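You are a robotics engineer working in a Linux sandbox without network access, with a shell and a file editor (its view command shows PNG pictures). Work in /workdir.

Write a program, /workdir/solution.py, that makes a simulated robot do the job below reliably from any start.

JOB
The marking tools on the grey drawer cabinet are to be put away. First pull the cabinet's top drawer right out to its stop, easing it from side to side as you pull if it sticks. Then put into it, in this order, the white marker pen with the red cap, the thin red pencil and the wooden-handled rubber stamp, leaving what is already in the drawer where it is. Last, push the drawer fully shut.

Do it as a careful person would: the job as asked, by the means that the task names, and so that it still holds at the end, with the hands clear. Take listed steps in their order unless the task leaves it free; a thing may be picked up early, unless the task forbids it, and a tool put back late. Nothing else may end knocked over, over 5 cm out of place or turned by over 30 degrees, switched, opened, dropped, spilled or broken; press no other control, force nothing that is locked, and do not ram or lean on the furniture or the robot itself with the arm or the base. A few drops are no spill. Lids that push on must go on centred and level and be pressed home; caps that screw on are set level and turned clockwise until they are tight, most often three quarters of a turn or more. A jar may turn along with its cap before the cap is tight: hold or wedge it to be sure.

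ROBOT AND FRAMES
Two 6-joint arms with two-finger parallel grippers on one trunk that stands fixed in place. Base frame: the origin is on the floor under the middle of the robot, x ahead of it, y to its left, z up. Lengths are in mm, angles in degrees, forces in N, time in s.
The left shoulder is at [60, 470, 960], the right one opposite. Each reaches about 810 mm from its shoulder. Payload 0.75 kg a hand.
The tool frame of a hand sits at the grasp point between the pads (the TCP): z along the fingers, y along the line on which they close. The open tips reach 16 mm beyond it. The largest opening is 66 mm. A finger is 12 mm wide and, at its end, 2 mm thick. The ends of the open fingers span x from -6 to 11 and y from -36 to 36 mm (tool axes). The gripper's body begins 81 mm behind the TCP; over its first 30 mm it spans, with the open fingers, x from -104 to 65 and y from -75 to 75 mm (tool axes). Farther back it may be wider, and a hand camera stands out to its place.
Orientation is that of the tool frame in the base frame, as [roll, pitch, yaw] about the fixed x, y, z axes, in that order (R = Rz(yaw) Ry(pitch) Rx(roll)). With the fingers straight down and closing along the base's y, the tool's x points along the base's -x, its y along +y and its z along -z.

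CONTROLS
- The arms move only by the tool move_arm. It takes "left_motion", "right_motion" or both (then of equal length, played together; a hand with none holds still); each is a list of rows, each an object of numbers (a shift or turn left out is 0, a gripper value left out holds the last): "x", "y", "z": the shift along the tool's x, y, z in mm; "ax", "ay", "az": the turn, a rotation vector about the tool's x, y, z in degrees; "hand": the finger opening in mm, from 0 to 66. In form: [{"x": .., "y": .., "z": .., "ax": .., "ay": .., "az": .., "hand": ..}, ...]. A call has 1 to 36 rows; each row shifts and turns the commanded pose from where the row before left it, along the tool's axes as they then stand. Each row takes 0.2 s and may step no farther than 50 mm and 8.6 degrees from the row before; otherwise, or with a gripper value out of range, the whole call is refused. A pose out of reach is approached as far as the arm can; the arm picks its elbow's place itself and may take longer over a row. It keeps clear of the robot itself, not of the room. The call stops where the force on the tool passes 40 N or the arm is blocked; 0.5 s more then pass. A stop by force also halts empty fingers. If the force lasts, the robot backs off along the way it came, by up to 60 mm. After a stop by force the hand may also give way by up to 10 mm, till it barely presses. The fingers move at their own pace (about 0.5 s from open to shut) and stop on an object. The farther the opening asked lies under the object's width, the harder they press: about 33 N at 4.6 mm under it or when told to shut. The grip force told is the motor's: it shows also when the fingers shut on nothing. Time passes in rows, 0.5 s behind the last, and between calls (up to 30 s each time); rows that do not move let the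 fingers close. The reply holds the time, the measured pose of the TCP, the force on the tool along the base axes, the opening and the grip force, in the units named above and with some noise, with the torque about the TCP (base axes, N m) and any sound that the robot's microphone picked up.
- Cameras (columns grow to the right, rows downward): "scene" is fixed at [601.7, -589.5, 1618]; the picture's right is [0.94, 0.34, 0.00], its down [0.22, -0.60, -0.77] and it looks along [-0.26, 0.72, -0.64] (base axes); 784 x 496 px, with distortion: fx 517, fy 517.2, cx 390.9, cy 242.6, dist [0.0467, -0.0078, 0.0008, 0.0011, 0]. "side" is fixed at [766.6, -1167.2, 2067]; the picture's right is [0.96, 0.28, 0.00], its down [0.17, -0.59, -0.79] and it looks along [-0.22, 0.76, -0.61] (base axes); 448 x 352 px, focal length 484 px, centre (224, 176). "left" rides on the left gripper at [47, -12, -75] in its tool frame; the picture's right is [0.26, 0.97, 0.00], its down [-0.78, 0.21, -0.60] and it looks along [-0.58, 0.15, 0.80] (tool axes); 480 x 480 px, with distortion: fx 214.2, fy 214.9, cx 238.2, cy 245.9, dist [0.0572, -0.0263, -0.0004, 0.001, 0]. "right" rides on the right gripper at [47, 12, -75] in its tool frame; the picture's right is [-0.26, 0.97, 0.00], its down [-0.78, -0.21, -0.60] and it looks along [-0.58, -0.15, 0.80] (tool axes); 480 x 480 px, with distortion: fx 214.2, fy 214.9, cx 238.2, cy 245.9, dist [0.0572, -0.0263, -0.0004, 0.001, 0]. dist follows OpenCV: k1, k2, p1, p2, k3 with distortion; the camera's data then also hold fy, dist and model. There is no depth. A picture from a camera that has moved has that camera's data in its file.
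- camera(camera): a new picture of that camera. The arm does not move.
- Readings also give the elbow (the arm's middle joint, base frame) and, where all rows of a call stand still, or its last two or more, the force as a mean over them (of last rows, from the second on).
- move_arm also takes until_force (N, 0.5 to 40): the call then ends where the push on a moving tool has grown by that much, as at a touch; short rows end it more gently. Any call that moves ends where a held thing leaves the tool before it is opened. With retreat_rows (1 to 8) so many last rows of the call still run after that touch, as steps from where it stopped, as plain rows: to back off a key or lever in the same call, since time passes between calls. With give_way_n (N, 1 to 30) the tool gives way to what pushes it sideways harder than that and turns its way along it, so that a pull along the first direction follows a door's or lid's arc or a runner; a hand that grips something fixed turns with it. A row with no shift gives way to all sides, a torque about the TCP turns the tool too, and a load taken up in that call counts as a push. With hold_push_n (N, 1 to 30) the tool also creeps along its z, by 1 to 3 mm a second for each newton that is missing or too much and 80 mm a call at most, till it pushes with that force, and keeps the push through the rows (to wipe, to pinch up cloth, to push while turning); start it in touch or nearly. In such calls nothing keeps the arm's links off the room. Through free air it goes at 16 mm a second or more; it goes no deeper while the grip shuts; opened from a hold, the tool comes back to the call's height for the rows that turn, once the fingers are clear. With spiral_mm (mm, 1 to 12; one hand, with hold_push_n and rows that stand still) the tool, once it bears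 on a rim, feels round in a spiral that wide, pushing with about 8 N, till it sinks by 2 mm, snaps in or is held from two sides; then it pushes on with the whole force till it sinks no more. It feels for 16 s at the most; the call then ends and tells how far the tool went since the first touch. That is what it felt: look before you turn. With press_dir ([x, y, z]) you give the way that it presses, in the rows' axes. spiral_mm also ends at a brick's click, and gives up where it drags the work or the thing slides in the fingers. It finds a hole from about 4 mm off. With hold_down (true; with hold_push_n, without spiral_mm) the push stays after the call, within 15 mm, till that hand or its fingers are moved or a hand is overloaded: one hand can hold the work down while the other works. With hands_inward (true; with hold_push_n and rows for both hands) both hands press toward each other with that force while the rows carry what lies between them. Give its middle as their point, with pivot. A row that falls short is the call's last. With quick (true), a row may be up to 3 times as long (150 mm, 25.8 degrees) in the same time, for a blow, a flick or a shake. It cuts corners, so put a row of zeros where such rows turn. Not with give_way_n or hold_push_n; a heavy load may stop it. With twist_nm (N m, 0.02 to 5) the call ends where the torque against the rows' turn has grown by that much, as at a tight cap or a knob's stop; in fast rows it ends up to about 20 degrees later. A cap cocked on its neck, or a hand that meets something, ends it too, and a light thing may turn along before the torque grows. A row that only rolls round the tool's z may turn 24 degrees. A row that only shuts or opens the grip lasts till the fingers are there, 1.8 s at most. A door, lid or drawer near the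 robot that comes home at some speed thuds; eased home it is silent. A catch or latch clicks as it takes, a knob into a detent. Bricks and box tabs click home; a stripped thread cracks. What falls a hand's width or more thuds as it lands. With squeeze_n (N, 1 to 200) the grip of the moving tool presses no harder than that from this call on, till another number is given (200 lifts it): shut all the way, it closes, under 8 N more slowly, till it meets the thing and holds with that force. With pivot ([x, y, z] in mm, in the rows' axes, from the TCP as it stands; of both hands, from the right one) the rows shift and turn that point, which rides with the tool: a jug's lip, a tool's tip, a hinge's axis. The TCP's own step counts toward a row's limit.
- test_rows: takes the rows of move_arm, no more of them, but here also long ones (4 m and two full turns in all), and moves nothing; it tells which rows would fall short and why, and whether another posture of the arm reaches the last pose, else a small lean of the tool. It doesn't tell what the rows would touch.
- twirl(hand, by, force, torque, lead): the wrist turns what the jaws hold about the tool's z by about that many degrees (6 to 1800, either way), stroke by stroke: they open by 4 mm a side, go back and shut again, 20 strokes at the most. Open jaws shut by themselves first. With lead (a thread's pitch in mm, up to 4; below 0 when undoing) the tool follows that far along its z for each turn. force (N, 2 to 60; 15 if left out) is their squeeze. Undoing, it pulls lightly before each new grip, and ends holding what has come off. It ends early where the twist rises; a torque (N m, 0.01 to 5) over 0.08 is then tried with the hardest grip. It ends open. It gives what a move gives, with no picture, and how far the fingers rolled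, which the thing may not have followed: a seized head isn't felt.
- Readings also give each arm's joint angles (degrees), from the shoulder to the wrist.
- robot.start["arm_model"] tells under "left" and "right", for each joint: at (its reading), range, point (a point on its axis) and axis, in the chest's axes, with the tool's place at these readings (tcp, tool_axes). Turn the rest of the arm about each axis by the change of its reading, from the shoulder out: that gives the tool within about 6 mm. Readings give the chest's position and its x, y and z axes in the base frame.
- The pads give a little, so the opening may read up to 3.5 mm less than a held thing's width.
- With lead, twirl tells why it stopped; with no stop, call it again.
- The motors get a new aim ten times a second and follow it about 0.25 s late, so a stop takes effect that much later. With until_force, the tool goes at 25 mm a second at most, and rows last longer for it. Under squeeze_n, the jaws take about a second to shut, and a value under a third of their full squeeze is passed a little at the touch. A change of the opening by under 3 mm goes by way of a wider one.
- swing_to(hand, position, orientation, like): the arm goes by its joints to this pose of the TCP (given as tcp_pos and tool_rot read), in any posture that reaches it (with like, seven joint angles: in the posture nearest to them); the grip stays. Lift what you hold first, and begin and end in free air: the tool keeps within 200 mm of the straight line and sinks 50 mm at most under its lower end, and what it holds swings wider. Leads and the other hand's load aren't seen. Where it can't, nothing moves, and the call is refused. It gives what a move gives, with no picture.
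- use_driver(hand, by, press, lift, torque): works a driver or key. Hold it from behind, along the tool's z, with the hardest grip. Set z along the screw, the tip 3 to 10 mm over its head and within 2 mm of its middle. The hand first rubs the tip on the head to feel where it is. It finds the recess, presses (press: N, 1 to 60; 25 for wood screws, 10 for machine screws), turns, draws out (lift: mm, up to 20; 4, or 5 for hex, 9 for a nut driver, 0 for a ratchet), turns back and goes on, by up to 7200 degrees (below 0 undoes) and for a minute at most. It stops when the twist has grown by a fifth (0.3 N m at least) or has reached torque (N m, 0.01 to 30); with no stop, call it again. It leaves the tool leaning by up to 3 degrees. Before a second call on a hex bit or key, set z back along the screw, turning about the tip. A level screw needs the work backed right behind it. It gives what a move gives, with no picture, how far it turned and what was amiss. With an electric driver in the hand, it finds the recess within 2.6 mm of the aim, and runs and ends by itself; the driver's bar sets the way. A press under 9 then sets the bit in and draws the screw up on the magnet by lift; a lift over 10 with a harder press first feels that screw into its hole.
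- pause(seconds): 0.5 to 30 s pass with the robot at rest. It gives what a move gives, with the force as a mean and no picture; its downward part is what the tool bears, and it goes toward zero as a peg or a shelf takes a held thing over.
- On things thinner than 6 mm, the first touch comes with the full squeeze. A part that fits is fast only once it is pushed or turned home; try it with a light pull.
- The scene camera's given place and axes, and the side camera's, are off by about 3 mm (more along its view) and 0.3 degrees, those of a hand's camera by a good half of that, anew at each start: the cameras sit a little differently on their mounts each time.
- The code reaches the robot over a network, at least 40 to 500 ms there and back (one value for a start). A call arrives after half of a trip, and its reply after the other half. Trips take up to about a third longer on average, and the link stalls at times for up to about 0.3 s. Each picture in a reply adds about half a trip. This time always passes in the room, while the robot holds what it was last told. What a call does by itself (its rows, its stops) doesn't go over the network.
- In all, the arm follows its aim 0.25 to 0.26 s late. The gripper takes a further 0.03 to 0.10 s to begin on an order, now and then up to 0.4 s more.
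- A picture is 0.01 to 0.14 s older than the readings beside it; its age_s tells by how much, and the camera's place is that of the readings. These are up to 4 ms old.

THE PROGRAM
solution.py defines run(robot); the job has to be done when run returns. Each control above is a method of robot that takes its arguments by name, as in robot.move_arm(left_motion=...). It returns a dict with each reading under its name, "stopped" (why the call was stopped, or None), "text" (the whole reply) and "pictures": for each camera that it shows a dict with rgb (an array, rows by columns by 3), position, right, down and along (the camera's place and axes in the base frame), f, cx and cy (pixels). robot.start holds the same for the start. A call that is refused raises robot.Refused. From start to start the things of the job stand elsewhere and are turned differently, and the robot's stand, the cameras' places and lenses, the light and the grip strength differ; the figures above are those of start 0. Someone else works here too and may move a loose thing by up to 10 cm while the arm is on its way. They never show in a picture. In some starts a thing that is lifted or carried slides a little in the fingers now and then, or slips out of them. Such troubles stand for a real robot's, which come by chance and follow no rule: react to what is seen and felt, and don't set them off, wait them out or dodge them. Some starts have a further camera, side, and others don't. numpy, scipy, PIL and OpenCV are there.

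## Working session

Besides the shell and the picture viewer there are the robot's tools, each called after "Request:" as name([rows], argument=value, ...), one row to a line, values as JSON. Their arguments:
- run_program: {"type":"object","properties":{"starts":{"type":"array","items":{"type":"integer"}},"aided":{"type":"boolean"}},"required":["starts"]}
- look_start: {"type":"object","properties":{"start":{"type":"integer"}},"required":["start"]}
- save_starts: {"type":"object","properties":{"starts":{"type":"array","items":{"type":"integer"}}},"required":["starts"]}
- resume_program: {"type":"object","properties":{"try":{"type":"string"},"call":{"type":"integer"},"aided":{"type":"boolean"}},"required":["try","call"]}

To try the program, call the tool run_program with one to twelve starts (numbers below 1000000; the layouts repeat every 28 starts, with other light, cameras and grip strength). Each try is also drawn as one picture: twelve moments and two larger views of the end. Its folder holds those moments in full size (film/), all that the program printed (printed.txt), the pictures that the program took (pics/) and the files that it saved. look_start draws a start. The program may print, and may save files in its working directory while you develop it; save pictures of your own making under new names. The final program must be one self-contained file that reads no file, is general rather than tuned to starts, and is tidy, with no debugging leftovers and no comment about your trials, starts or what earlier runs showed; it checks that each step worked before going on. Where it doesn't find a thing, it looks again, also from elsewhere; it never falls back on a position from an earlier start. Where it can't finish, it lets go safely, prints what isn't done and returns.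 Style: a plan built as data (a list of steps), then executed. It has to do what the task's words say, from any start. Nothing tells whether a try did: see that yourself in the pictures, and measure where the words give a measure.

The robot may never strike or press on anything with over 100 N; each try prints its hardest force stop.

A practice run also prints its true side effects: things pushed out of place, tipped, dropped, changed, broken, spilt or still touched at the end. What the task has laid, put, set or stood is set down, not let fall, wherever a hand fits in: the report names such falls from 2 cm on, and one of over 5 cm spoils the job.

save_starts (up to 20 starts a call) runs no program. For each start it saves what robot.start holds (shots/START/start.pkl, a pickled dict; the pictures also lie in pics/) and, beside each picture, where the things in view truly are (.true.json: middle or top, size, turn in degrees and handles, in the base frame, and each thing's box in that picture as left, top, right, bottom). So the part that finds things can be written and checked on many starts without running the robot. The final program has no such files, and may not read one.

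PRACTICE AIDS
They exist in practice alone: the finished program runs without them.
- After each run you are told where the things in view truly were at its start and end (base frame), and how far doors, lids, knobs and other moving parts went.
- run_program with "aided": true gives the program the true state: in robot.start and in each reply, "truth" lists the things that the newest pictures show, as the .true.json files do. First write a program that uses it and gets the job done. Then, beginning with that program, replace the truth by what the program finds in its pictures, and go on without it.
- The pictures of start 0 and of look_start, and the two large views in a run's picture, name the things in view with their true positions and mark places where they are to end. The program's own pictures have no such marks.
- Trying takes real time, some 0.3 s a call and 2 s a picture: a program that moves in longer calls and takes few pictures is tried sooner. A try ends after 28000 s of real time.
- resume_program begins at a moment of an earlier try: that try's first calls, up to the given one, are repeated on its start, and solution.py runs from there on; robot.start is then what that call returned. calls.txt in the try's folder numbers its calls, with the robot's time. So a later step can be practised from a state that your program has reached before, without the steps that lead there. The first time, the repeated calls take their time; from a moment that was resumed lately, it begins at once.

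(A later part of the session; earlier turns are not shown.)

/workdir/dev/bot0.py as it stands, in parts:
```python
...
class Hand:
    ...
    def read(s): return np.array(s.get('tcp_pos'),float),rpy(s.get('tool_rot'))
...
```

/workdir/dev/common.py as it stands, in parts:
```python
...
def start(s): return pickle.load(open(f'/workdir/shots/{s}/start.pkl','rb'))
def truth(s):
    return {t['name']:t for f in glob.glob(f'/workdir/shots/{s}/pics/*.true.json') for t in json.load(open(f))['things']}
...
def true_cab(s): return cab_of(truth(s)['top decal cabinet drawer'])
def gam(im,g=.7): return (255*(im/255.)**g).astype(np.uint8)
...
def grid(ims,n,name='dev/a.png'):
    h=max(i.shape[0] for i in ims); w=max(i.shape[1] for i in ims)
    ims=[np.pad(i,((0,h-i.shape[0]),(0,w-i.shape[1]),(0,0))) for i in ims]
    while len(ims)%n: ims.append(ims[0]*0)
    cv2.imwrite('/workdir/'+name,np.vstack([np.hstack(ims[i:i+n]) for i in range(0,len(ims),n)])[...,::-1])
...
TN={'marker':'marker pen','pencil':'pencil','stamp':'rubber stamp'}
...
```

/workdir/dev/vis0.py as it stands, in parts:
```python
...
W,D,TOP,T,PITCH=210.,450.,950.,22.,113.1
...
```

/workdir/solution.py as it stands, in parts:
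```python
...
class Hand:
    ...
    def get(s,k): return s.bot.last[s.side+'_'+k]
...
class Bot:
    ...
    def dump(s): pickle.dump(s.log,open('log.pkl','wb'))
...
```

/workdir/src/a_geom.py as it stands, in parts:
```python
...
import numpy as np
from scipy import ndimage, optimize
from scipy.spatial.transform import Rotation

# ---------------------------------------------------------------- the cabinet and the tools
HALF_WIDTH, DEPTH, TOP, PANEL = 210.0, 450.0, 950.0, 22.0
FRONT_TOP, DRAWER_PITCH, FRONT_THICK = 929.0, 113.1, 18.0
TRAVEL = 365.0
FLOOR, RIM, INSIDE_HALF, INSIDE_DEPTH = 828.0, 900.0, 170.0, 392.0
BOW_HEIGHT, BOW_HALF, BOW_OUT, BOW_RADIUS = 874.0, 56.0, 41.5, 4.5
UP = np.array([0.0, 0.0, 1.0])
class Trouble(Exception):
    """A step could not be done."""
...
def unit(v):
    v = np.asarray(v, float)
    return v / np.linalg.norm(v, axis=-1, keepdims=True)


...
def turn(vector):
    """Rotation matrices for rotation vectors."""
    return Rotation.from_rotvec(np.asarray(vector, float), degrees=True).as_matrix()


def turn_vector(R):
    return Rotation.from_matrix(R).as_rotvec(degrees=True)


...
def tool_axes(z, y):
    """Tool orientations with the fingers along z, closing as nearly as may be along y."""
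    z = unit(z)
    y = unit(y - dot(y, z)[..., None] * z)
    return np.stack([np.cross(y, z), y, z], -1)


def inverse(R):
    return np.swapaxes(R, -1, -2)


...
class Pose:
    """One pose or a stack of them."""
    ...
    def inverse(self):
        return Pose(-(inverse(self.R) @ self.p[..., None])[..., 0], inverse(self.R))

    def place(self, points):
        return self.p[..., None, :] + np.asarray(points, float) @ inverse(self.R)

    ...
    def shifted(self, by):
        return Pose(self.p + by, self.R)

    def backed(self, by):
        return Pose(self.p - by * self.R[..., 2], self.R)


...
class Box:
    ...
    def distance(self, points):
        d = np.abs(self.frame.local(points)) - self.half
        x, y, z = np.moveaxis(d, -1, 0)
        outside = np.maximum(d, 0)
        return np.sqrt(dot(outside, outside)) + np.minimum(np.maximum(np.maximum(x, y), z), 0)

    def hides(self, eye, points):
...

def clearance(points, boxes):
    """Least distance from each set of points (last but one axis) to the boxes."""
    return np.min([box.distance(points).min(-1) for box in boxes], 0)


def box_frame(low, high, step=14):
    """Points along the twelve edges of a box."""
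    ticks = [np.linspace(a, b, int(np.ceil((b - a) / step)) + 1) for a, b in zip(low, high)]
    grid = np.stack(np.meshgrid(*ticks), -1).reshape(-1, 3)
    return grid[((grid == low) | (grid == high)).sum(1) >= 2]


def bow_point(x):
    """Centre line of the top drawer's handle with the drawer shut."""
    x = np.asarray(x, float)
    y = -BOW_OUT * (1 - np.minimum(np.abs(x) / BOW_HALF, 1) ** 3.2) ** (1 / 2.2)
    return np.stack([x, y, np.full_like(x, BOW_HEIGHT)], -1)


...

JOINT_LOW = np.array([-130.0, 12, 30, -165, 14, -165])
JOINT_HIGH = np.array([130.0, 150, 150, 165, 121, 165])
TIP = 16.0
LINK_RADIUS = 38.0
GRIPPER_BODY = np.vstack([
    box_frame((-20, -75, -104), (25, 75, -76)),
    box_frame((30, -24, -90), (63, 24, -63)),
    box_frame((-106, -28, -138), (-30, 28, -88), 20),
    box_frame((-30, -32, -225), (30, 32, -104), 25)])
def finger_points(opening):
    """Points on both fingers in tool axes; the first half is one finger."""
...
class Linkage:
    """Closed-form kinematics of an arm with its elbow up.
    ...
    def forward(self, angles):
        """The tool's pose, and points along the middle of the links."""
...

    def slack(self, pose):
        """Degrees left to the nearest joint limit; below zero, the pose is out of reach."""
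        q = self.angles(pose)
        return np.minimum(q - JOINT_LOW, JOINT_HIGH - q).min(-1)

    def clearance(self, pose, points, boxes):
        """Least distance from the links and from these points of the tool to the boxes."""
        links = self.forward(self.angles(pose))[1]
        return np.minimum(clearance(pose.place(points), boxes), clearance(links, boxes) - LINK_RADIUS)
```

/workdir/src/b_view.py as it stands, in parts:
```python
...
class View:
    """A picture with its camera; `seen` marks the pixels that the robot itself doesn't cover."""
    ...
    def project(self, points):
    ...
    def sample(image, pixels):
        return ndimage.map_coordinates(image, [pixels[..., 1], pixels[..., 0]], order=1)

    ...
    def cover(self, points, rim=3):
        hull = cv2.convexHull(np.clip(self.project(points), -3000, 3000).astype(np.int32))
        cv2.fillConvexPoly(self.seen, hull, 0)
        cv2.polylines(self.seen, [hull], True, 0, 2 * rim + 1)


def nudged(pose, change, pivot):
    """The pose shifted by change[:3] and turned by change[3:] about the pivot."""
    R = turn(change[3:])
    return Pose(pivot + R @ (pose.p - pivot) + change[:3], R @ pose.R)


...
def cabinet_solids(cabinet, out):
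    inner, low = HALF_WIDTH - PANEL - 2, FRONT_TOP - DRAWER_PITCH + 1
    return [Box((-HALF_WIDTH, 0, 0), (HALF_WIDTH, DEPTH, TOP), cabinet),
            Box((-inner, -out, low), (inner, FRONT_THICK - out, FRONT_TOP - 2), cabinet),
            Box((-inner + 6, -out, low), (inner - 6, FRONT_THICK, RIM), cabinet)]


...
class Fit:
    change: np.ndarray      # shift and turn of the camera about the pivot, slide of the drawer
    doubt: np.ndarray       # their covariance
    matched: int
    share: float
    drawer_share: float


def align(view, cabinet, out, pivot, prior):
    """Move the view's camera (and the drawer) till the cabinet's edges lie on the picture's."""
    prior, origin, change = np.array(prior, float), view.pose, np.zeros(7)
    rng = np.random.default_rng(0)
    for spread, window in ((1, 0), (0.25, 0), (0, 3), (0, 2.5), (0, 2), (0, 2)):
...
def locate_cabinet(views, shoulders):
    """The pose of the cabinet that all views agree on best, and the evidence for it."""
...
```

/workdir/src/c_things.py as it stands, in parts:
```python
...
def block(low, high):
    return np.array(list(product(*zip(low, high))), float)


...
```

```bash
cd /workdir; cat > dev/t9.py <<'E'
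exec(open('/workdir/dev/common.py').read())
ims=[gam(cv2.imread(f)[...,::-1]) for f in ['runs/006_start3/pics/034_scene.png','runs/006_start3/pics/006_right.png','runs/006_start4/pics/034_scene.png','runs/006_start3/pics/033_right.png']]
grid(ims,2)
E
python dev/t9.py; cat dev/rep.sh dev/summ2.py; python - <<'E'
import pickle
d=pickle.load(open('/workdir/shots/0/start.pkl','rb')); print(d.keys()); print(d['text'][:1500]); print(d['pictures']['left'].keys())
L=pickle.load(open('/workdir/runs/006_start3/log.pkl','rb')); print(L[-3][1]['text']); print(L[-3][1].keys())
E
```

```text
#!/bin/bash
d=$(ls -d /workdir/runs/* | tail -1); echo $d; cat $d/printed.txt | cut -c1-${1:-220}
import pickle, json, glob, numpy as np, cv2,sys
for s in map(int,sys.argv[1:]):
    d=pickle.load(open(f'shots/{s}/start.pkl','rb'))
    th={}
    for f in glob.glob(f'shots/{s}/pics/*.true.json'):
        for t in json.load(open(f))['things']: th[t['name']]=t
    o=f"{s:2d} {len(d['pictures'])} L{np.round(d['left_tcp_pos']).astype(int)} yaw{d['left_tool_rot'][2]:.0f} R{np.round(d['right_tcp_pos']).astype(int)} cam{np.round(d['pictures']['scene']['position']).astype(int)}"
    t=th.get('top decal cabinet drawer')
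    if t: o+=f" H{t['handles'][0][:2]} ax{t['axis'][:2]} {t['now']}"
    for n in ['marker pen','pencil','rubber stamp','tape dispenser']:
        if n in th: o+=f" {n[:3]}{[int(x) for x in th[n]['centre'][:2]]}/{th[n]['yaw']:.0f}"
    print(o, [n for n in th if 'kettle' not in n and 'drawer' not in n and n not in ['marker pen','pencil','rubber stamp','tape dispenser','measuring jug']])
dict_keys(['stopped', 'text', 'time_s', 'left_tcp_pos', 'left_tool_rot', 'left_contact_force', 'left_torque', 'left_gripper_width', 'left_grip_force', 'left_joint angles', 'left_elbow', 'right_tcp_pos', 'right_tool_rot', 'right_contact_force', 'right_torque', 'right_gripper_width', 'right_grip_force', 'right_joint angles', 'right_elbow', 'chest position', 'chest axes', 'pictures', 'arm_model'])
time_s: 0.0
left_tcp_pos: [330.2, 257.0, 1120.1]
left_tool_rot: [179.6, -0.5, 179.9]
left_contact_force: [0.3, 0.0, -0.2]
left_torque: [0.04, -0.01, -0.01]
left_gripper_width: 66.0
left_grip_force: 0.1
left_joint angles: [38.2, -1.5, 0.0, 80.2, 0.0, 101.9, 38.1]
left_elbow: [100.9, 437.9, 1261.1]
right_tcp_pos: [286.3, -50.1, 1118.5]
right_tool_rot: [-179.3, -0.4, -180.0]
right_contact_force: [1.3, 2.8, 2.5]
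right_torque: [0.0, 0.05, 0.02]
right_gripper_width: 66.0
right_grip_force: 0.1
right_joint angles: [61.7, 33.4, 0.0, 28.7, 0.0, 118.7, 61.6]
right_elbow: [162.2, -281.0, 1177.9]
chest position: [-0.0, -0.0, 960.2]
chest axes: [[1.0, -0.0002, 0.0], [0.0002, 1.0, 0.0], [0.0, 0.0, 1.0]]
dict_keys(['position', 'right', 'down', 'along', 'f', 'cx', 'cy', 'fy', 'dist', 'model', 'age_s', 'rgb'])
time_s: 39.5
left_tcp_pos: [251.6, 398.6, 1178.4]
left_tool_rot: [-180.0, -0.3, -179.9]
left_contact_force: [2.3, -0.5, 5.6]
left_torque: [0.04, 0.33, -0.03]
left_gripper_width: 66.0
left_grip_force: 0.1
left_joint angles: [20.3, -24.3, 0.0, 90.7, 0.1, 114.0, 20.4]
left_elbow: [-5.1, 494.0, 1258.0]
right_tcp_pos: [507.0, -219.6, 881.4]
right_tool_rot: [100.7, 3.1, 155.3]
right_contact_force: [2.6, 2.7, -0.1]
right_torque: [0.43, -0.17, 0.23]
right_gripper_width: 8.2
right_grip_force: 32.8
right_joint angles: [11.3, 33.8, 0.0, 115.3, 117.3, 62.6, -65.5]
right_elbow: [272.1, -426.8, 1176.0]
right joints allow a turn about the tool's z of: [240.0, -110.0]
chest position: [0.0, 0.0, 960.0]
chest axes: [[1.0, -0.0001, -0.0002], [0.0001, 1.0, -0.0001], [0.0002, 0.0001, 1.0]]
stops so far: 1, the hardest at 48 N
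stopped in row 5 (right hand): the force on the tool passed its limit at 48 N (the readings are from after the stop); the commanded pose is now the measured one
dict_keys(['stopped', 'text', 'time_s', 'left_tcp_pos', 'left_tool_rot', 'left_contact_force', 'left_torque', 'left_gripper_width', 'left_grip_force', 'left_joint angles', 'left_elbow', 'right_tcp_pos', 'right_tool_rot', 'right_contact_force', 'right_torque', 'right_gripper_width', 'right_grip_force', 'right_joint angles', 'right_elbow', "right joints allow a turn about the tool's z of", 'chest position', 'chest axes', 'stops so far', 'stopped in row 5 (right hand)', 'truth', 'pictures'])
```

View /workdir/dev/a.png

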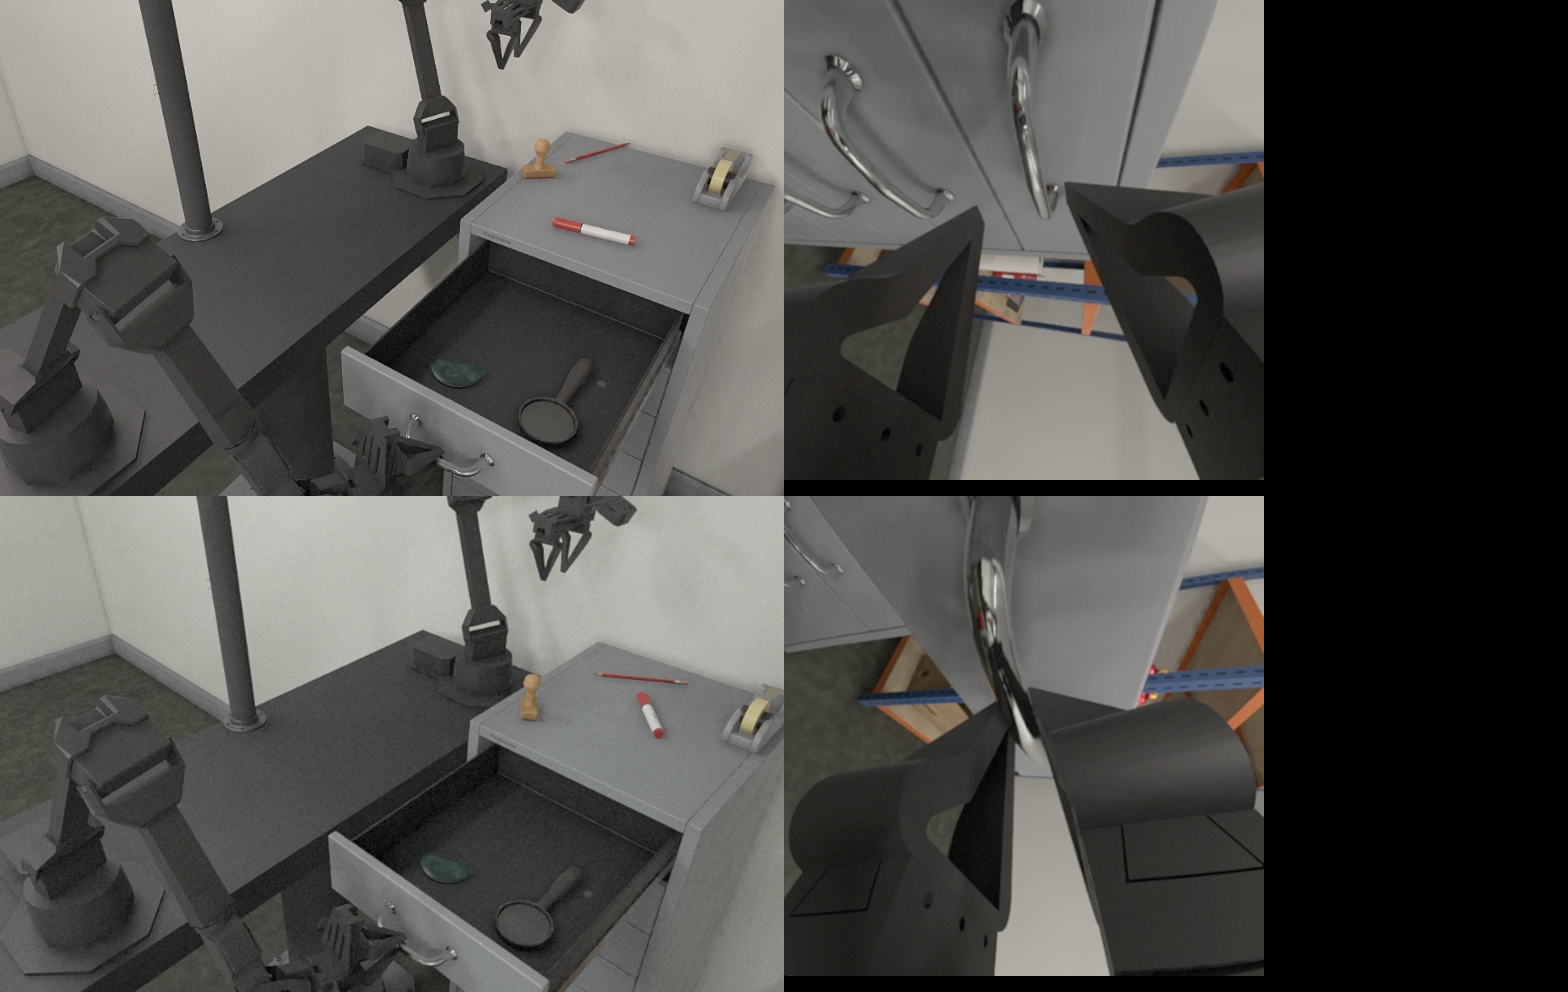

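```bash
cd /workdir; python - <<'E'
import re
s=open('src/a_geom.py').read()
old=s[s.index('def clearance(points, boxes):'):s.index('def box_frame')]
new='''def clearance(points, boxes, enough=80.0):
    """Least distance, up to `enough`, from each set of points (last but one axis) to the boxes."""
    sets = points.reshape(-1, *points.shape[-2:])
    middle = sets.mean(1)
    radius = np.linalg.norm(sets - middle[:, None], axis=-1).max(1, initial=0)
    least = np.full(len(sets), enough)
    for box in boxes:
        near = box.distance(middle) - radius < least
        least[near] = np.minimum(least[near], box.distance(sets[near]).min(-1, initial=enough))
    return least.reshape(points.shape[:-2])


'''
s=s.replace(old,new)
open('src/a_geom.py','w').write(s)
E
cat > dev/t10.py <<'E'
exec(open('/workdir/dev/common.py').read())
print(LK['left'].upper,LK['left'].fore,LK['left'].hand,LK['left'].shoulder)
def solids(C,out,T):
    B=cabinet_solids(C,out)+[Box((-2000,455,0),(2000,600,3000),C),Box((-250,-640,780),(200,640,835)),Box((-62,-47,0),(62,0,770),C)]
    for n,t in T.items():
        if n in TN.values() or 'tape' in n:
            h=np.array(t['size'])/2+5; B.append(Box(-h,h,Pose(np.array(t['centre']),turn(UP*t['yaw']))))
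    return B
c=np.array(list(product((-42,-34,-20,0,20,34),range(-10,91,10),range(-60,61,10),(1,-1))),float)
X,tilt,lean,flip=c.T
along=unit(bow_point(X+1)-bow_point(X-1)); inward=np.cross(UP,along)
t,l=np.radians(tilt)[:,None],np.radians(lean)[:,None]
z=(inward*np.sin(t)-UP*np.cos(t))*np.cos(l)+along*np.sin(l)
G=Pose(bow_point(X),tool_axes(z,np.cross(z,along)*flip[:,None]))
S=np.arange(0,380,15.)
for s in (4,3,6,11,9,17):
    C=true_cab(s); T=truth(s); t0=time.time()
    for side in LK:
        ok=[]
        for out in S:
            P=(C@G).shifted(-C.R[:,1]*out); B=solids(C,out,T)
            g=LK[side].slack(P)>0; i=np.where(g)[0]
            if len(i): g[i]&=(LK[side].clearance(P[i],GRIPPER_BODY,B)>12)&(clearance(P[i].place(finger_points(30)),B)>7)
            ok.append(g)
        ok=np.array(ok)
        for X0 in (0,-20,-34,-42):
            run=np.cumprod(ok if side=='left' else ok[::-1],0).sum(0)*(X==X0)
            o=np.argsort(-run+abs(lean)*.001)[:3]
            print(s,side,X0,[(c[i,1:].astype(int).tolist(),int(S[run[i]-1] if side=='left' else S[-run[i]])) for i in o if run[i]], (run>0).sum())
    print(time.time()-t0)
E
python dev/t10.py
```

```text
305.89967309560825 300.06016063449675 199.81213676851567 [ 60. 470. 960.]
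4 left 0 [([50, 50, -1], 105), ([40, 40, 1], 90), ([40, 40, -1], 90)] 49
4 left -20 [([60, 50, -1], 120), ([50, 40, -1], 105), ([70, 50, -1], 105)] 55
4 left -34 [([40, 20, -1], 120), ([60, 30, -1], 120), ([30, 10, -1], 105)] 51
4 left -42 [([60, 10, -1], 105), ([40, 0, -1], 90), ([70, 10, -1], 90)] 41
4 right 0 [([80, 0, -1], 0), ([80, 0, 1], 0), ([70, 0, -1], 0)] 127
4 right -20 [([60, 0, -1], 0), ([80, 0, 1], 0), ([70, 0, -1], 0)] 130
4 right -34 [([90, 0, 1], 0), ([70, 0, -1], 0), ([90, 0, -1], 0)] 115
4 right -42 [([50, -20, -1], 0), ([60, -20, -1], 0), ([90, -20, -1], 0)] 99
3.7464587688446045
3 left 0 [([50, 50, -1], 75), ([80, 60, -1], 75), ([40, 40, 1], 60)] 31
3 left -20 [([60, 50, -1], 105), ([70, 50, -1], 90), ([50, 40, -1], 75)] 37
3 left -34 [([40, 20, -1], 90), ([60, 30, -1], 90), ([70, 30, -1], 90)] 33
3 left -42 [([60, 10, -1], 90), ([70, 10, -1], 75), ([90, 20, -1], 75)] 26
3 right 0 [([80, 20, -1], 0), ([80, 20, 1], 0), ([70, 20, 1], 0)] 121
3 right -20 [([60, 10, -1], 0), ([80, 10, -1], 0), ([80, 10, 1], 0)] 125
3 right -34 [([90, 0, -1], 0), ([90, 0, 1], 0), ([80, 0, 1], 0)] 114
3 right -42 [([80, -10, -1], 0), ([80, -10, 1], 0), ([60, -20, -1], 0)] 106
2.52040433883667
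6 left 0 [([50, 50, -1], 45), ([80, 60, -1], 45), ([40, 40, 1], 30)] 13
6 left -20 [([60, 50, -1], 75), ([70, 50, -1], 60), ([50, 40, -1], 45)] 19
6 left -34 [([60, 30, -1], 75), ([40, 20, -1], 60), ([70, 30, -1], 60)] 17
6 left -42 [([60, 10, -1], 60), ([90, 20, -1], 60), ([70, 10, -1], 45)] 14
6 right 0 [([80, 30, -1], 30), ([80, 30, 1], 30), ([70, 20, -1], 45)] 101
6 right -20 [([80, 20, -1], 15), ([80, 20, 1], 15), ([70, 10, -1], 30)] 101
6 right -34 [([80, 10, 1], 0), ([80, 10, -1], 0), ([80, 0, -1], 15)] 105
6 right -42 [([80, -10, 1], 0), ([80, -10, -1], 0), ([80, -20, 1], 15)] 100
1.9230804443359375
11 left 0 [([50, 50, -1], 45), ([80, 60, -1], 45), ([40, 40, 1], 30)] 13
11 left -20 [([60, 50, -1], 75), ([70, 50, -1], 60), ([50, 40, -1], 45)] 19
11 left -34 [([60, 30, -1], 75), ([40, 20, -1], 60), ([70, 30, -1], 60)] 17
11 left -42 [([60, 10, -1], 60), ([90, 20, -1], 60), ([70, 10, -1], 45)] 14
11 right 0 [([80, 30, -1], 30), ([80, 30, 1], 30), ([70, 20, -1], 45)] 101
11 right -20 [([80, 20, -1], 15), ([80, 20, 1], 15), ([70, 10, -1], 30)] 101
11 right -34 [([80, 10, 1], 0), ([80, 10, -1], 0), ([80, 0, -1], 15)] 105
11 right -42 [([80, -10, 1], 0), ([80, -10, -1], 0), ([80, -20, 1], 15)] 100
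2.01008939743042
9 left 0 [([50, 50, -1], 15), ([60, 50, -1], 0), ([80, 60, -1], 0)] 3
9 left -20 [([60, 50, -1], 45), ([70, 50, -1], 30), ([50, 40, -1], 15)] 6
9 left -34 [([70, 30, -1], 30), ([60, 30, -1], 30), ([40, 20, -1], 15)] 5
9 left -42 [([70, 10, -1], 15), ([60, 10, -1], 15), ([90, 20, -1], 15)] 4
9 right 0 [([70, 30, 1], 75), ([70, 30, -1], 75), ([80, 40, 1], 75)] 79
9 right -20 [([70, 20, -1], 60), ([80, 20, -1], 60), ([80, 20, 1], 60)] 81
9 right -34 [([80, 10, 1], 45), ([80, 10, -1], 45), ([70, 0, -1], 60)] 81
9 right -42 [([80, 0, -1], 45), ([80, 0, 1], 45), ([80, -10, 1], 45)] 77
1.426424503326416
17 left 0 [([50, 50, -1], 285), ([80, 60, -1], 285), ([40, 40, 1], 270)] 93
17 left -20 [([60, 50, -1], 315), ([70, 50, -1], 300), ([60, 40, -1], 285)] 99
17 left -34 [([60, 30, -1], 315), ([40, 20, -1], 300), ([70, 30, -1], 300)] 85
17 left -42 [([60, 10, -1], 300), ([70, 10, -1], 285), ([90, 20, -1], 285)] 76
17 right 0 [] 0
17 right -20 [] 0
17 right -34 [] 0
17 right -42 [] 0
1.8144443035125732
```

```bash
cd /workdir; python - <<'E'
s=open('src/a_geom.py').read()
s=s.replace("from scipy import ndimage, optimize\n","from scipy import ndimage, optimize\nfrom scipy.sparse import csgraph\n")
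s=s.replace("JOINT_LOW = np.array([-130.0, 12, 30, -165, 14, -165])","JOINT_LOW = np.array([-130.0, 12, 26, -165, 14, -165])")
s=s.replace("TIP = 16.0\n","JOINT_LEVER = np.array([8.0, 8, 6, 2, 3, 1.5])      # mm that the hand sweeps per degree, roughly\nTIP, WIDE_OPEN = 16.0, 66.0\n")
s=s.replace('''    def slack(self, pose):
        """Degrees left to the nearest joint limit; below zero, the pose is out of reach."""
        q = self.angles(pose)
        return np.minimum(q - JOINT_LOW, JOINT_HIGH - q).min(-1)

    def clearance(self, pose, points, boxes):
        """Least distance from the links and from these points of the tool to the boxes."""
        links = self.forward(self.angles(pose))[1]
        return np.minimum(clearance(pose.place(points), boxes), clearance(links, boxes) - LINK_RADIUS)
''','''    def slack(self, pose):
        """Degrees left to the nearest joint limit; below zero, the pose is out of reach."""
        q = self.angles(pose)
        return np.minimum(q - JOINT_LOW, JOINT_HIGH - q).min(-1)

    def clearance(self, angles, points, boxes):
        """Least distance from the links and from these points of the tool to the boxes."""
        tool, links = self.forward(angles)
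        return np.minimum(clearance(tool.place(points), boxes), clearance(links, boxes) - LINK_RADIUS)

    def boxes(self, pose):
        """The room that the arm takes up."""
        links = self.forward(self.angles(pose))[1]
        boxes = [Box((-106, -75, -225), (65, 75, -70), pose), Box((-25, -50, -70), (25, 50, TIP), pose)]
        for start, end in ((self.shoulder, links[5]), (links[5], links[-1])):
            frame = Pose(start, tool_axes(end - start, np.cross(UP, links[-1] - self.shoulder)))
            boxes.append(Box((-30, -30, -30), (30, 30, np.linalg.norm(end - start) + 30), frame))
        return boxes

    def route(self, start, goal, points, boxes, margin):
        """Joint angles, closely spaced, along the shortest way found that keeps the margin."""
        steps = list(product((0, 35, 80, 150), (0, 50)))
        nodes = np.array([self.angles(end.shifted(UP * up).backed(back)) for up, back in steps for end in (start, goal)])
        rng = np.random.default_rng(0)
        scattered = nodes[0] + rng.random((260, 1)) * (nodes[1] - nodes[0])
        scattered += rng.normal(size=(260, 6)) * rng.random((260, 1)) * [30, 30, 30, 45, 40, 45]
        nodes = np.vstack([nodes, np.clip(scattered, JOINT_LOW, JOINT_HIGH)])
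        room = self.clearance(nodes, points, boxes)
        ends, shortfall = nodes[:2], margin + 2 - room[:2]

        def needed(angles):
            away = np.linalg.norm((angles[:, None] - ends) * JOINT_LEVER, axis=-1)
            return margin - np.maximum(shortfall - 0.1 * away, 0).max(1)

        within = ((nodes >= np.minimum(JOINT_LOW, ends.min(0))) & (nodes <= np.maximum(JOINT_HIGH, ends.max(0)))).all(1)
        nodes = nodes[within & (room > needed(nodes))]
        lengths = np.linalg.norm((nodes[:, None] - nodes) * JOINT_LEVER, axis=-1) + 20
        legs = {}
        for _ in range(600):
            before = csgraph.dijkstra(lengths, indices=1, return_predecessors=True)[1]
            way = [0]
            while way[-1] > 1 or len(way) == 1:
                way.append(before[way[-1]])
            if way[-1] < 0:
                break
            for a, b in zip(way, way[1:]):
                if (a, b) not in legs:
                    leg = np.linspace(nodes[a], nodes[b], int(lengths[a, b] / 12) + 2)
                    if (self.clearance(leg, points, boxes) < needed(leg)).any():
                        lengths[a, b] = lengths[b, a] = np.inf
                        break
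                    legs[a, b] = leg
            else:
                return np.vstack([legs[pair] for pair in zip(way, way[1:])])
        raise Trouble("no free way for the arm")
''')
open('src/a_geom.py','w').write(s)
E
cat > src/d_hand.py <<'E'

# ---------------------------------------------------------------- a hand

class Hand:
    """One arm. It takes and tells true poses: its readings with the error its camera last measured."""

    def __init__(self, robot, side):
        self.robot, self.side, self.readings = robot, side, robot.start
        self.arm = Linkage(robot.start["arm_model"][side], np.array(robot.start["chest position"], float))
        self.aim = self.read
        self.error, self.measured_at = np.zeros(6), None
        self.opening = WIDE_OPEN
        self.load = np.zeros((0, 3))        # outline of what it carries, in tool axes
        self.lens = View(robot.start["pictures"].get(side) or self.picture())
        self.lens.pose = self.read.inverse() @ self.lens.pose
        self.rest = Pose(self.arm.shoulder + [230, 0, 200], tool_axes(-UP, np.array([0.0, 1, 0])))

    def reading(self, name):
        return np.array(self.readings[f"{self.side}_{name}"], float)

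    @property
    def read(self):
        return Pose(self.reading("tcp_pos"), Rotation.from_euler("xyz", self.reading("tool_rot"), True).as_matrix())

    @property
    def pose(self):
        return nudged(self.read, self.error, self.read.p)

    @property
    def width(self):
        return float(self.reading("gripper_width"))

    def outline(self):
        return np.vstack([GRIPPER_BODY, finger_points(max(self.opening, self.width)), self.load])

    def play(self, path, **options):
        """Lead the aim through these poses. False if the robot stopped on the way."""
        for first in range(0, len(path), 36):
            rows = []
            for pose in path[first:first + 36]:
                step, self.aim = self.aim.inverse() @ pose, pose
                values = [*step.p, *turn_vector(step.R), self.opening]
                rows.append(dict(zip(("x", "y", "z", "ax", "ay", "az", "hand"), map(float, values))))
            self.readings = self.robot.move_arm(**{f"{self.side}_motion": rows}, **options)
            note_move(self, len(rows), options)  #DEV
            if self.readings["stopped"] or "out of reach" in self.readings["text"]:
                self.aim = self.read
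                return False
        return True

    def shift(self, by, pace=20, twist=np.zeros(3), **options):
        """Move the aim along a straight line by so many mm a row, and turn it on the way."""
        count = int(max(np.linalg.norm(by) / pace, np.linalg.norm(twist) / 5)) + 1
        return self.play([Pose(self.aim.p + t * by, turn(t * twist) @ self.aim.R)
                          for t in np.arange(1, count + 1) / count], **options)

    def approach(self, target, pace=20, **options):
        """Move by what is still missing, so that the arm's lag is made up for."""
        return self.shift(target.p - self.pose.p, pace, turn_vector(target.R @ self.pose.R.T), **options)

    def settle(self, target, tolerance=2.5):
        for _ in range(3):
            if np.linalg.norm(target.p - self.pose.p) < tolerance or not self.approach(target):
                break
        if np.linalg.norm(target.p - self.pose.p) > tolerance + 5:
            raise Trouble(f"the {self.side} hand can't get to its place")

    def travel(self, target, solids, pace=36, margin=22):
        """Go round the solids to the target. False if the robot stopped on the way."""
        goal = nudged(target, -self.error, target.p)
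        angles = self.arm.route(self.aim, goal, self.outline(), solids, margin)
        poses = self.arm.forward(angles)[0]
        turns = np.linalg.norm(turn_vector(inverse(poses.R[:-1]) @ poses.R[1:]), axis=1)
        rows = np.r_[0, np.cumsum(np.maximum(np.linalg.norm(np.diff(poses.p, axis=0), axis=1) / pace, turns / 7) + 1e-6)]
        ticks = np.linspace(0, rows[-1], int(rows[-1]) + 2)[1:]
        poses = self.arm.forward(np.column_stack([np.interp(ticks, rows, q) for q in angles.T]))[0]
        return self.play([poses[k] for k in range(len(ticks))])

    def set_opening(self, opening, **options):
        self.opening = opening
        self.play([self.aim] * 2, **options)

    def picture(self):
        return self.robot.camera(camera=self.side)["pictures"][self.side]

    def view(self, picture=None):
        """A picture from the hand's camera, posed as the readings have it."""
        view = View(picture or self.picture())
        tool = view.pose @ self.lens.pose.inverse()
        view.pivot = tool.p
        for points in (*np.split(finger_points(self.width), 2), self.load):
            if len(points):
                view.cover(tool.place(points), 5)
        view.seen[-20:] = 0
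        return view

    def look(self, cabinet, out, out_doubt=1.0):
        """A view lined up with the cabinet. The hand learns its error from it."""
        view = self.view()
        moved = 1e3 if self.measured_at is None else np.linalg.norm((self.arm.angles(self.read) - self.measured_at) * JOINT_LEVER)
        fresh = min(moved / 700, 1)
        expected = self.error * (1 - fresh ** 2)
        view.pose = start = nudged(view.pose, expected, view.pivot)
        prior = (0.3 + 0.7 * fresh) * np.array([7, 7, 6, 2.8, 2.8, 2.8])
        fit = align(view, cabinet, out, view.pivot + expected[:3], (*prior, out_doubt))
        note_look(self, view, fit, prior)  #DEV
        if not fit.is_good:
            view.pose = start
            return view, None
        self.error = np.r_[expected[:3] + fit.change[:3], turn_vector(turn(fit.change[3:6]) @ turn(expected[3:]))]
        self.measured_at = self.arm.angles(self.read)
        return view, fit
E
python - <<'E'
s=open('/workdir/src/b_view.py').read()
s=s.replace('''    drawer_share: float

''','''    drawer_share: float

    @property
    def is_good(self):
        return self.matched >= 25 and self.share > 0.3

''')
open('/workdir/src/b_view.py','w').write(s)
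E
cat > src/e_room.py <<'E'

# ---------------------------------------------------------------- what is known of the room

STAND = Box((-250, -640, 780), (200, 640, 835))


class Room:
    """The robot, the cabinet and the things on it and in it, as far as they have been seen."""

    def __init__(self, robot):
        self.robot = robot
        self.hands = [Hand(robot, "left"), Hand(robot, "right")]
        self.cameras = {name: None for name in ("scene", "side") if name in robot.start["pictures"]}
        self.cabinet, self.out = None, 0.0
        self.tools, self.on_top, self.in_drawer = {}, [], []

    @property
    def pull(self):
        return -self.cabinet.R[:, 1]

    def solids(self, hand, out=None, but=None):
        """All that this hand must keep clear of."""
        out = self.out if out is None else out
        drawer, inner = self.cabinet.shifted(self.pull * out), HALF_WIDTH - PANEL - 2
        low = FRONT_TOP - DRAWER_PITCH
        boxes = [STAND, Box((-HALF_WIDTH, 0, 0), (HALF_WIDTH, DEPTH, TOP), self.cabinet),
                 Box((-2000, DEPTH + 5, 0), (2000, DEPTH + 500, 2500), self.cabinet),
                 Box((-62, -47, 0), (62, 0, BOW_HEIGHT - DRAWER_PITCH + 8), self.cabinet),
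                 Box((-inner, 0, low), (inner, FRONT_THICK, FRONT_TOP), drawer),
                 Box((-inner, 0, low), (inner, INSIDE_DEPTH, FLOOR), drawer),
                 Box((-inner, 0, low), (-INSIDE_HALF, INSIDE_DEPTH, RIM), drawer),
                 Box((INSIDE_HALF, 0, low), (inner, INSIDE_DEPTH, RIM), drawer)]
        if but != "handle":
            boxes.append(Box((-62, -47, BOW_HEIGHT - 8), (62, 0, BOW_HEIGHT + 8), drawer))
        boxes += [tool.box(3) for name, tool in self.tools.items() if name != but] + self.on_top + self.in_drawer
        return boxes + [box for other in self.hands if other is not hand for box in other.arm.boxes(other.pose)]

    def go(self, hand, target, **options):
        if not hand.travel(target, self.solids(hand), **options):
            raise Trouble(f"the {hand.side} arm was stopped on its way")

    def park(self, hand):
        if np.linalg.norm(hand.pose.p - hand.rest.p) > 40:
            self.go(hand, hand.rest)

    def fixed_view(self, name, picture=None):
        view = View(picture or self.robot.camera(camera=name)["pictures"][name])
        view.pose = self.cameras[name] or view.pose
        cube = block((-26, -26, -26), (26, 26, 26))
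        for hand in self.hands:
            links = hand.arm.forward(hand.arm.angles(hand.pose))[1]
            for start, end in ((hand.arm.shoulder, links[5]), (links[5], links[-1])):
                view.cover(np.vstack([start + cube, end + cube]))
            view.cover(hand.pose.place(hand.outline()))
        return view

    def find_cabinet(self):
        pictures = self.robot.start["pictures"]
        views = [self.fixed_view(name, pictures[name]) for name in self.cameras]
        views += [hand.view(pictures.get(hand.side)) for hand in self.hands]
        self.cabinet, merit = locate_cabinet(views, np.array([hand.arm.shoulder for hand in self.hands]))
        note_cabinet(self, merit)  #DEV
        for name, view in zip(self.cameras, views):
            if align(view, self.cabinet, 0, view.pose.p, (5, 5, 5, 0.4, 0.4, 0.4, 1)).is_good:
                self.cameras[name] = view.pose

    def vantage(self, hand, points):
        """A free pose from which the hand's camera sees many of the points, and which those are."""
        x, y, z, yaw, pitch = np.array(list(product(*[range(-200, 201, 50)] * 2, (110, 170, 230),
                                                    range(0, 360, 30), (0, 20, 40))), float).T
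        R = turn(np.outer(yaw, UP)) @ turn(np.outer(pitch, [0, 1, 0])) @ hand.rest.R
        poses = Pose(np.column_stack([x, y, z + TOP]) + points.mean(0) * [1, 1, 0], R)
        poses = poses[hand.arm.slack(poses) > 6]
        local = poses.inverse().place(points)
        hand.lens.seen[:] = 1
        for finger in np.split(finger_points(WIDE_OPEN), 2):
            hand.lens.cover(finger, 12)
        sees = hand.lens.sample(np.pad(hand.lens.seen[15:-25, 15:-15], ((15, 25), (15, 15))), hand.lens.project(local)) > 0
        eyes = (poses @ hand.lens.pose).p
        for solid in cabinet_solids(self.cabinet, self.out)[:2]:
            sees &= ~solid.hides(eyes[:, None], points)
        angles = hand.arm.angles(poses)
        effort = np.linalg.norm((angles - hand.arm.angles(hand.pose)) * JOINT_LEVER, axis=1)
        score = (sees * np.minimum(330 / np.linalg.norm(local, axis=-1), 1) ** 2).mean(1) - effort / 6000
        best = np.argsort(-score)[:150]
        best = best[hand.arm.clearance(angles[best], hand.outline(), self.solids(hand)) > 30]
        if len(best) == 0:
            raise Trouble("no place to look from")
        return poses[best[0]], sees[best[0]]
E
cat > src/f_drawer.py <<'E'

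# ---------------------------------------------------------------- working the drawer

HANDLE_OPENING, STAND_OFF = 36.0, 100.0


def handle_grips():
    """Ways to pinch the handle's bar, in cabinet axes, and how awkward each is."""
    x, tilt, lean, flip, depth = np.array(list(product((-40, -30, -18, 0, 18, 30, 40), range(10, 91, 10),
                                                       range(-60, 61, 10), (1, -1), (2, -5))), float).T
    along = unit(bow_point(x + 1) - bow_point(x - 1))
    z = np.cross(UP, along) * np.sin(np.radians(tilt))[:, None] - UP * np.cos(np.radians(tilt))[:, None]
    z = z * np.cos(np.radians(lean))[:, None] + along * np.sin(np.radians(lean))[:, None]
    grips = Pose(bow_point(x) + z * depth[:, None], tool_axes(z, np.cross(z, along) * flip[:, None]))
    return grips, np.abs(x) / 10 + np.abs(lean) / 20 + np.abs(tilt - 70) / 40 + 3 * (depth < 0)


def plan_stroke(room, goal):
    """Hand, grip and end of the next stroke, such that a second stroke at most is needed after it."""
    grips, awkward = handle_grips()
    outs = np.linspace(room.out, goal, int(abs(goal - room.out) / 12) + 2)
    ease = np.full((len(room.hands), len(awkward), len(outs)), -np.inf)
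    for (h, hand), (k, out) in product(enumerate(room.hands), enumerate(outs)):
        poses = (room.cabinet @ grips).shifted(room.pull * out)
        slack = np.minimum(hand.arm.slack(poses), hand.arm.slack(poses.backed(STAND_OFF)) + 4)
        ok = np.flatnonzero(slack > 0)
        solids = room.solids(hand, out, "handle")[:-4]
        comfort = np.minimum.reduce([
            slack[ok], hand.arm.clearance(hand.arm.angles(poses[ok]), GRIPPER_BODY, solids) - 10,
            2 * (clearance(poses[ok].place(finger_points(HANDLE_OPENING)), solids) - 5)])
        ease[h, ok, k] = np.where(comfort > 0, np.minimum(comfort, 14) - 0.5 * awkward[ok], -np.inf)
    first = np.minimum.accumulate(ease, 2)
    second = np.minimum.accumulate(ease[..., ::-1], 2)[..., ::-1].max((0, 1))
    score = np.minimum(first, second) + 0.05 * (first + second) - 5
    score[..., 0], score[..., -1] = -np.inf, first[..., -1] * 1.1
    h, grip, k = np.unravel_index(np.argmax(score), score.shape)
    if np.isinf(score[h, grip, k]):
        raise Trouble("no hand can move the drawer")
    note("stroke", room.hands[h].side, grips[grip].p, grips[grip].R[:, 2], outs[k], score[h, grip, k])  #DEV
    return room.hands[h], grips[grip], outs[k]


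def take_handle(room, hand, grip):
    def pose(back):
        return (room.cabinet @ grip).shifted(room.pull * room.out).backed(back)

    for other in room.hands:
        if other is not hand:
            room.park(other)
    hand.opening = HANDLE_OPENING
    room.go(hand, pose(STAND_OFF))
    for back in (45, 25):
        fit = hand.look(room.cabinet, room.out, 4)[1]
        if fit and room.out > 40:
            room.out += fit.change[6]
        hand.settle(pose(back), 3)
    if not hand.approach(pose(0), 8):
        raise Trouble("the hand met something on its way to the handle")
    hand.set_opening(0)
    if not 4 < hand.width < 16:
        raise Trouble("the fingers missed the handle")


def leave_handle(room, hand):
    hand.aim = hand.read
    hand.set_opening(HANDLE_OPENING)
    hand.shift(-hand.read.R[:, 2] * 70, 15)


def haul(room, hand, distance, pace, **options):
    """Move the gripped drawer outward by this much, bearing on it only along its runners."""
    before = hand.read.p
    astray = hand.read.p - hand.aim.p
    astray -= room.pull * (astray @ room.pull)
    free = hand.shift(room.pull * distance + astray, pace, **options)
    room.out += (hand.read.p - before) @ room.pull
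    note("out", room.out)  #DEV
    return free


def slide_drawer(room, goal):
    for _ in range(3):
        hand, grip, end = plan_stroke(room, goal)
        take_handle(room, hand, grip)
        way = np.sign(goal - room.out)
        haul(room, hand, way * 8, 2)
        stalls = 0
        while (left := (end - room.out) * way) > (20 if end == goal else 3) and stalls < 3:
            stalls += not haul(room, hand, way * min(left - 15 * (end == goal), 60), 5, until_force=25)
        if end == goal:
            haul(room, hand, way * 35, 2, until_force=14)
        leave_handle(room, hand)
        if end == goal:
            return
E
cat > dev/log.py <<'E'
import pickle,time as _time
np.set_printoptions(precision=1,suppress=True,linewidth=220)
_LOG=[]; _F=open('log.txt','w'); _S={'truth':{}, 'n':0}
def note(*a):
    print(*[round(float(x),2) if isinstance(x,(float,np.floating)) else x for x in a],file=_F,flush=True)
def _truth(rep):
    for t in rep.get('truth',[]) or []: _S['truth'][t['name']]=t
def _dr():
    t=_S['truth'].get('top decal cabinet drawer'); return t and t['now']
def note_move(h,n,opt):
    l=h.readings; _truth(l)
    extra=[x[:150] for x in l['text'].split('\n') if not x.startswith(('left_','right_','chest','time_s','stops so far')) and 'joints allow' not in x]
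    import traceback; who='/'.join(f.name for f in traceback.extract_stack()[-5:-2])
    note(f" {l['time_s']} {h.side[0]} {who} n{n}",opt or '',h.pose.p,'lag',h.aim.p-h.read.p,'F',h.reading('contact_force'),'w',h.width,'dr',_dr(),*extra)
def note_look(h,v,fit,prior):
    _S['n']+=1
    note(f' look{_S["n"]}',h.side[0],'err',h.error,'chg',fit.change,'sd',np.sqrt(np.diag(fit.doubt)),fit.matched,fit.share,fit.drawer_share)
    keep(f'look{_S["n"]}',v)
def keep(tag,v):
    r=_S.get('room')
    _LOG.append(dict(tag=tag,view={k:x for k,x in v.__dict__.items() if k not in('pose','grey')},pose=(v.pose.p,v.pose.R),truth=dict(_S['truth']),out=r and r.out,cab=r and r.cabinet and (r.cabinet.p,r.cabinet.R)))
def note_cabinet(room,merit):
    _S['room']=room; _truth(room.robot.start); note('cabinet',room.cabinet and room.cabinet.p,merit)
class Spy:
    def __init__(s,r): s._r=r
    def __getattr__(s,k): return getattr(s._r,k)
    def camera(s,**k):
        rep=s._r.camera(**k); _truth(rep); return rep
_run=run
def run(robot):
    t=_time.process_time()
    try: _run(Spy(robot))
    finally:
        pickle.dump(_LOG,open('log.pkl','wb')); note('cpu',_time.process_time()-t)
E
cat > dev/x1.py <<'E'
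def run(robot):
    room=Room(robot); room.find_cabinet()
    keep('scene0',room.fixed_view('scene',robot.start['pictures']['scene']))
    room.on_top=[Box(-np.array(t['size'])/2-5,np.array(t['size'])/2+5,Pose(np.array(t['centre']),turn(UP*t['yaw']))) for t in robot.start['truth'] if 'size' in t and t['centre'][2]>950 and 'kettle' not in t['name']]
    slide_drawer(room,TRAVEL); print('open',room.out,_dr())
    for h in room.hands: room.park(h)
    keep('scene1',room.fixed_view('scene'))
    h=room.hands[0]; h.opening=66
    pts=room.cabinet.place([(x,y,FLOOR+2) for x in range(-160,161,32) for y in range(-335,-10,32)])
    for k in range(2):
        P,sees=room.vantage(h,pts); note('vantage',P.p,P.R[:,2],sees.mean()); room.go(h,P); h.look(room.cabinet,room.out,4); pts=pts[~sees]
        if len(pts)<5: break
    print([(t['name'],room.cabinet.local(np.array(t['centre'])).round(),t.get('yaw')) for t in _S['truth'].values() if 'size' in t and 820<t['centre'][2]<900 and 'drawer' not in t['name'] and abs(room.cabinet.local(np.array(t['centre']))[0])<200])
    slide_drawer(room,0); print('shut',room.out,_dr())
E
cat > dev/build.py <<'E'
import sys,glob,re
# usage: build.py final | dev [extra.py]
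s=''.join(open(f).read() for f in sorted(glob.glob('/workdir/src/[a-z]_*.py')))
if sys.argv[1]=='final':
    s=''.join(l for l in s.splitlines(True) if not l.rstrip().endswith('#DEV'))
else:
    s+='\n'+''.join(open(f).read() for f in sys.argv[2:])+open('/workdir/dev/log.py').read()
open('/workdir/solution.py','w').write(s); compile(s,'solution.py','exec'); print(len(s.splitlines()),'lines')
E
python dev/build.py dev dev/x1.py
```

```text
1096 lines
```

Request:
run_program(starts=[0], aided=true)

```text
start 0: the program crashed; ended at 115 s after 37 calls; force stops 0; side effects: none; picture: runs/007_start0/film.png
truly, at the start (base frame, mm): top decal cabinet drawer middle [500.0, 317.0, 855.0], slid to 0.0 (shut 0.0, open 365.0); marker pen middle [541.0, 318.0, 959.0], turned 25.0 degrees; pencil middle [465.0, 440.0, 954.0], turned 13.0 degrees; rubber stamp middle [331.0, 412.0, 988.0], turned 37.0 degrees; tape dispenser middle [602.0, 500.0, 986.0], turned -90.0 degrees; second decal cabinet drawer middle [500.0, 317.0, 742.0], slid to 0.0 (shut 0.0, open 365.0)
truly, at the end (base frame, mm): top decal cabinet drawer middle [500.0, -48.0, 855.0], slid to 365.0 (shut 0.0, open 365.0); marker pen middle [541.0, 318.0, 959.0], turned 25.0 degrees; top decal cabinet drawer inside top [500.0, 37.0, 828.0], turned 0.0 degrees; pencil middle [465.0, 440.0, 954.0], turned 13.0 degrees; rubber stamp middle [331.0, 412.0, 988.0], turned 37.0 degrees; large rubber squeegee middle [424.0, -37.0, 831.0], turned -70.0 degrees; magnifying glass middle [580.0, 7.0, 837.0], turned -90.0 degrees; second decal cabinet drawer middle [500.0, 317.0, 742.0], slid to 0.0 (shut 0.0, open 365.0); measuring jug middle [310.0, -760.0, 952.0], turned -130.0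 degrees; tape dispenser middle [602.0, 500.0, 986.0], turned -90.0 degrees; kettle switch middle [416.0, -792.0, 918.0], turned to 0.0 degrees (shut 0.0, open 14.0); kettle middle [515.0, -803.0, 994.0], turned -110.0 degrees; third decal cabinet drawer middle [500.0, 317.0, 628.0], slid to 0.0 (shut 0.0, open 365.0)
truly, parts that move: top decal cabinet drawer slides from 0 (shut) to 365 (open) mm: 0 at the start, 0 to 365 on the way, 365 at the end; second decal cabinet drawer slides from 0 (shut) to 365 (open) mm: 0 at the start, 0 to 0 on the way, 0 at the end; third decal cabinet drawer slides from 0 (shut) to 365 (open) mm: 0 at the start, 0 to 0 on the way, 0 at the end; fourth decal cabinet drawer slides from 0 (shut) to 365 (open) mm: 0 at the start, 0 to 0 on the way, 0 at the end; kettle switch turns from 0 (shut) to 14 (open) degrees: 0 at the start, 0 to 0 on the way, 0 at the end
open 366.19917697406174 365.0
Traceback (most recent call last):
  File "solution.py", line 1094, in run
    try: _run(Spy(robot))
         ~~~~^^^^^^^^^^^^
  File "solution.py", line 1061, in run
    print([(t['name'],room.cabinet.local(np.array(t['centre'])).round(),t.get('yaw')) for t in _S['truth'].values() if 'size' in t and 820<t['centre'][2]<900 and 'drawer' not in t['name'] and abs(room.cabinet.local(np.array(t['centre']))[0])<200])
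                                                                                                                                           ~^^^^^^^^^^
KeyError: 'centre'
```

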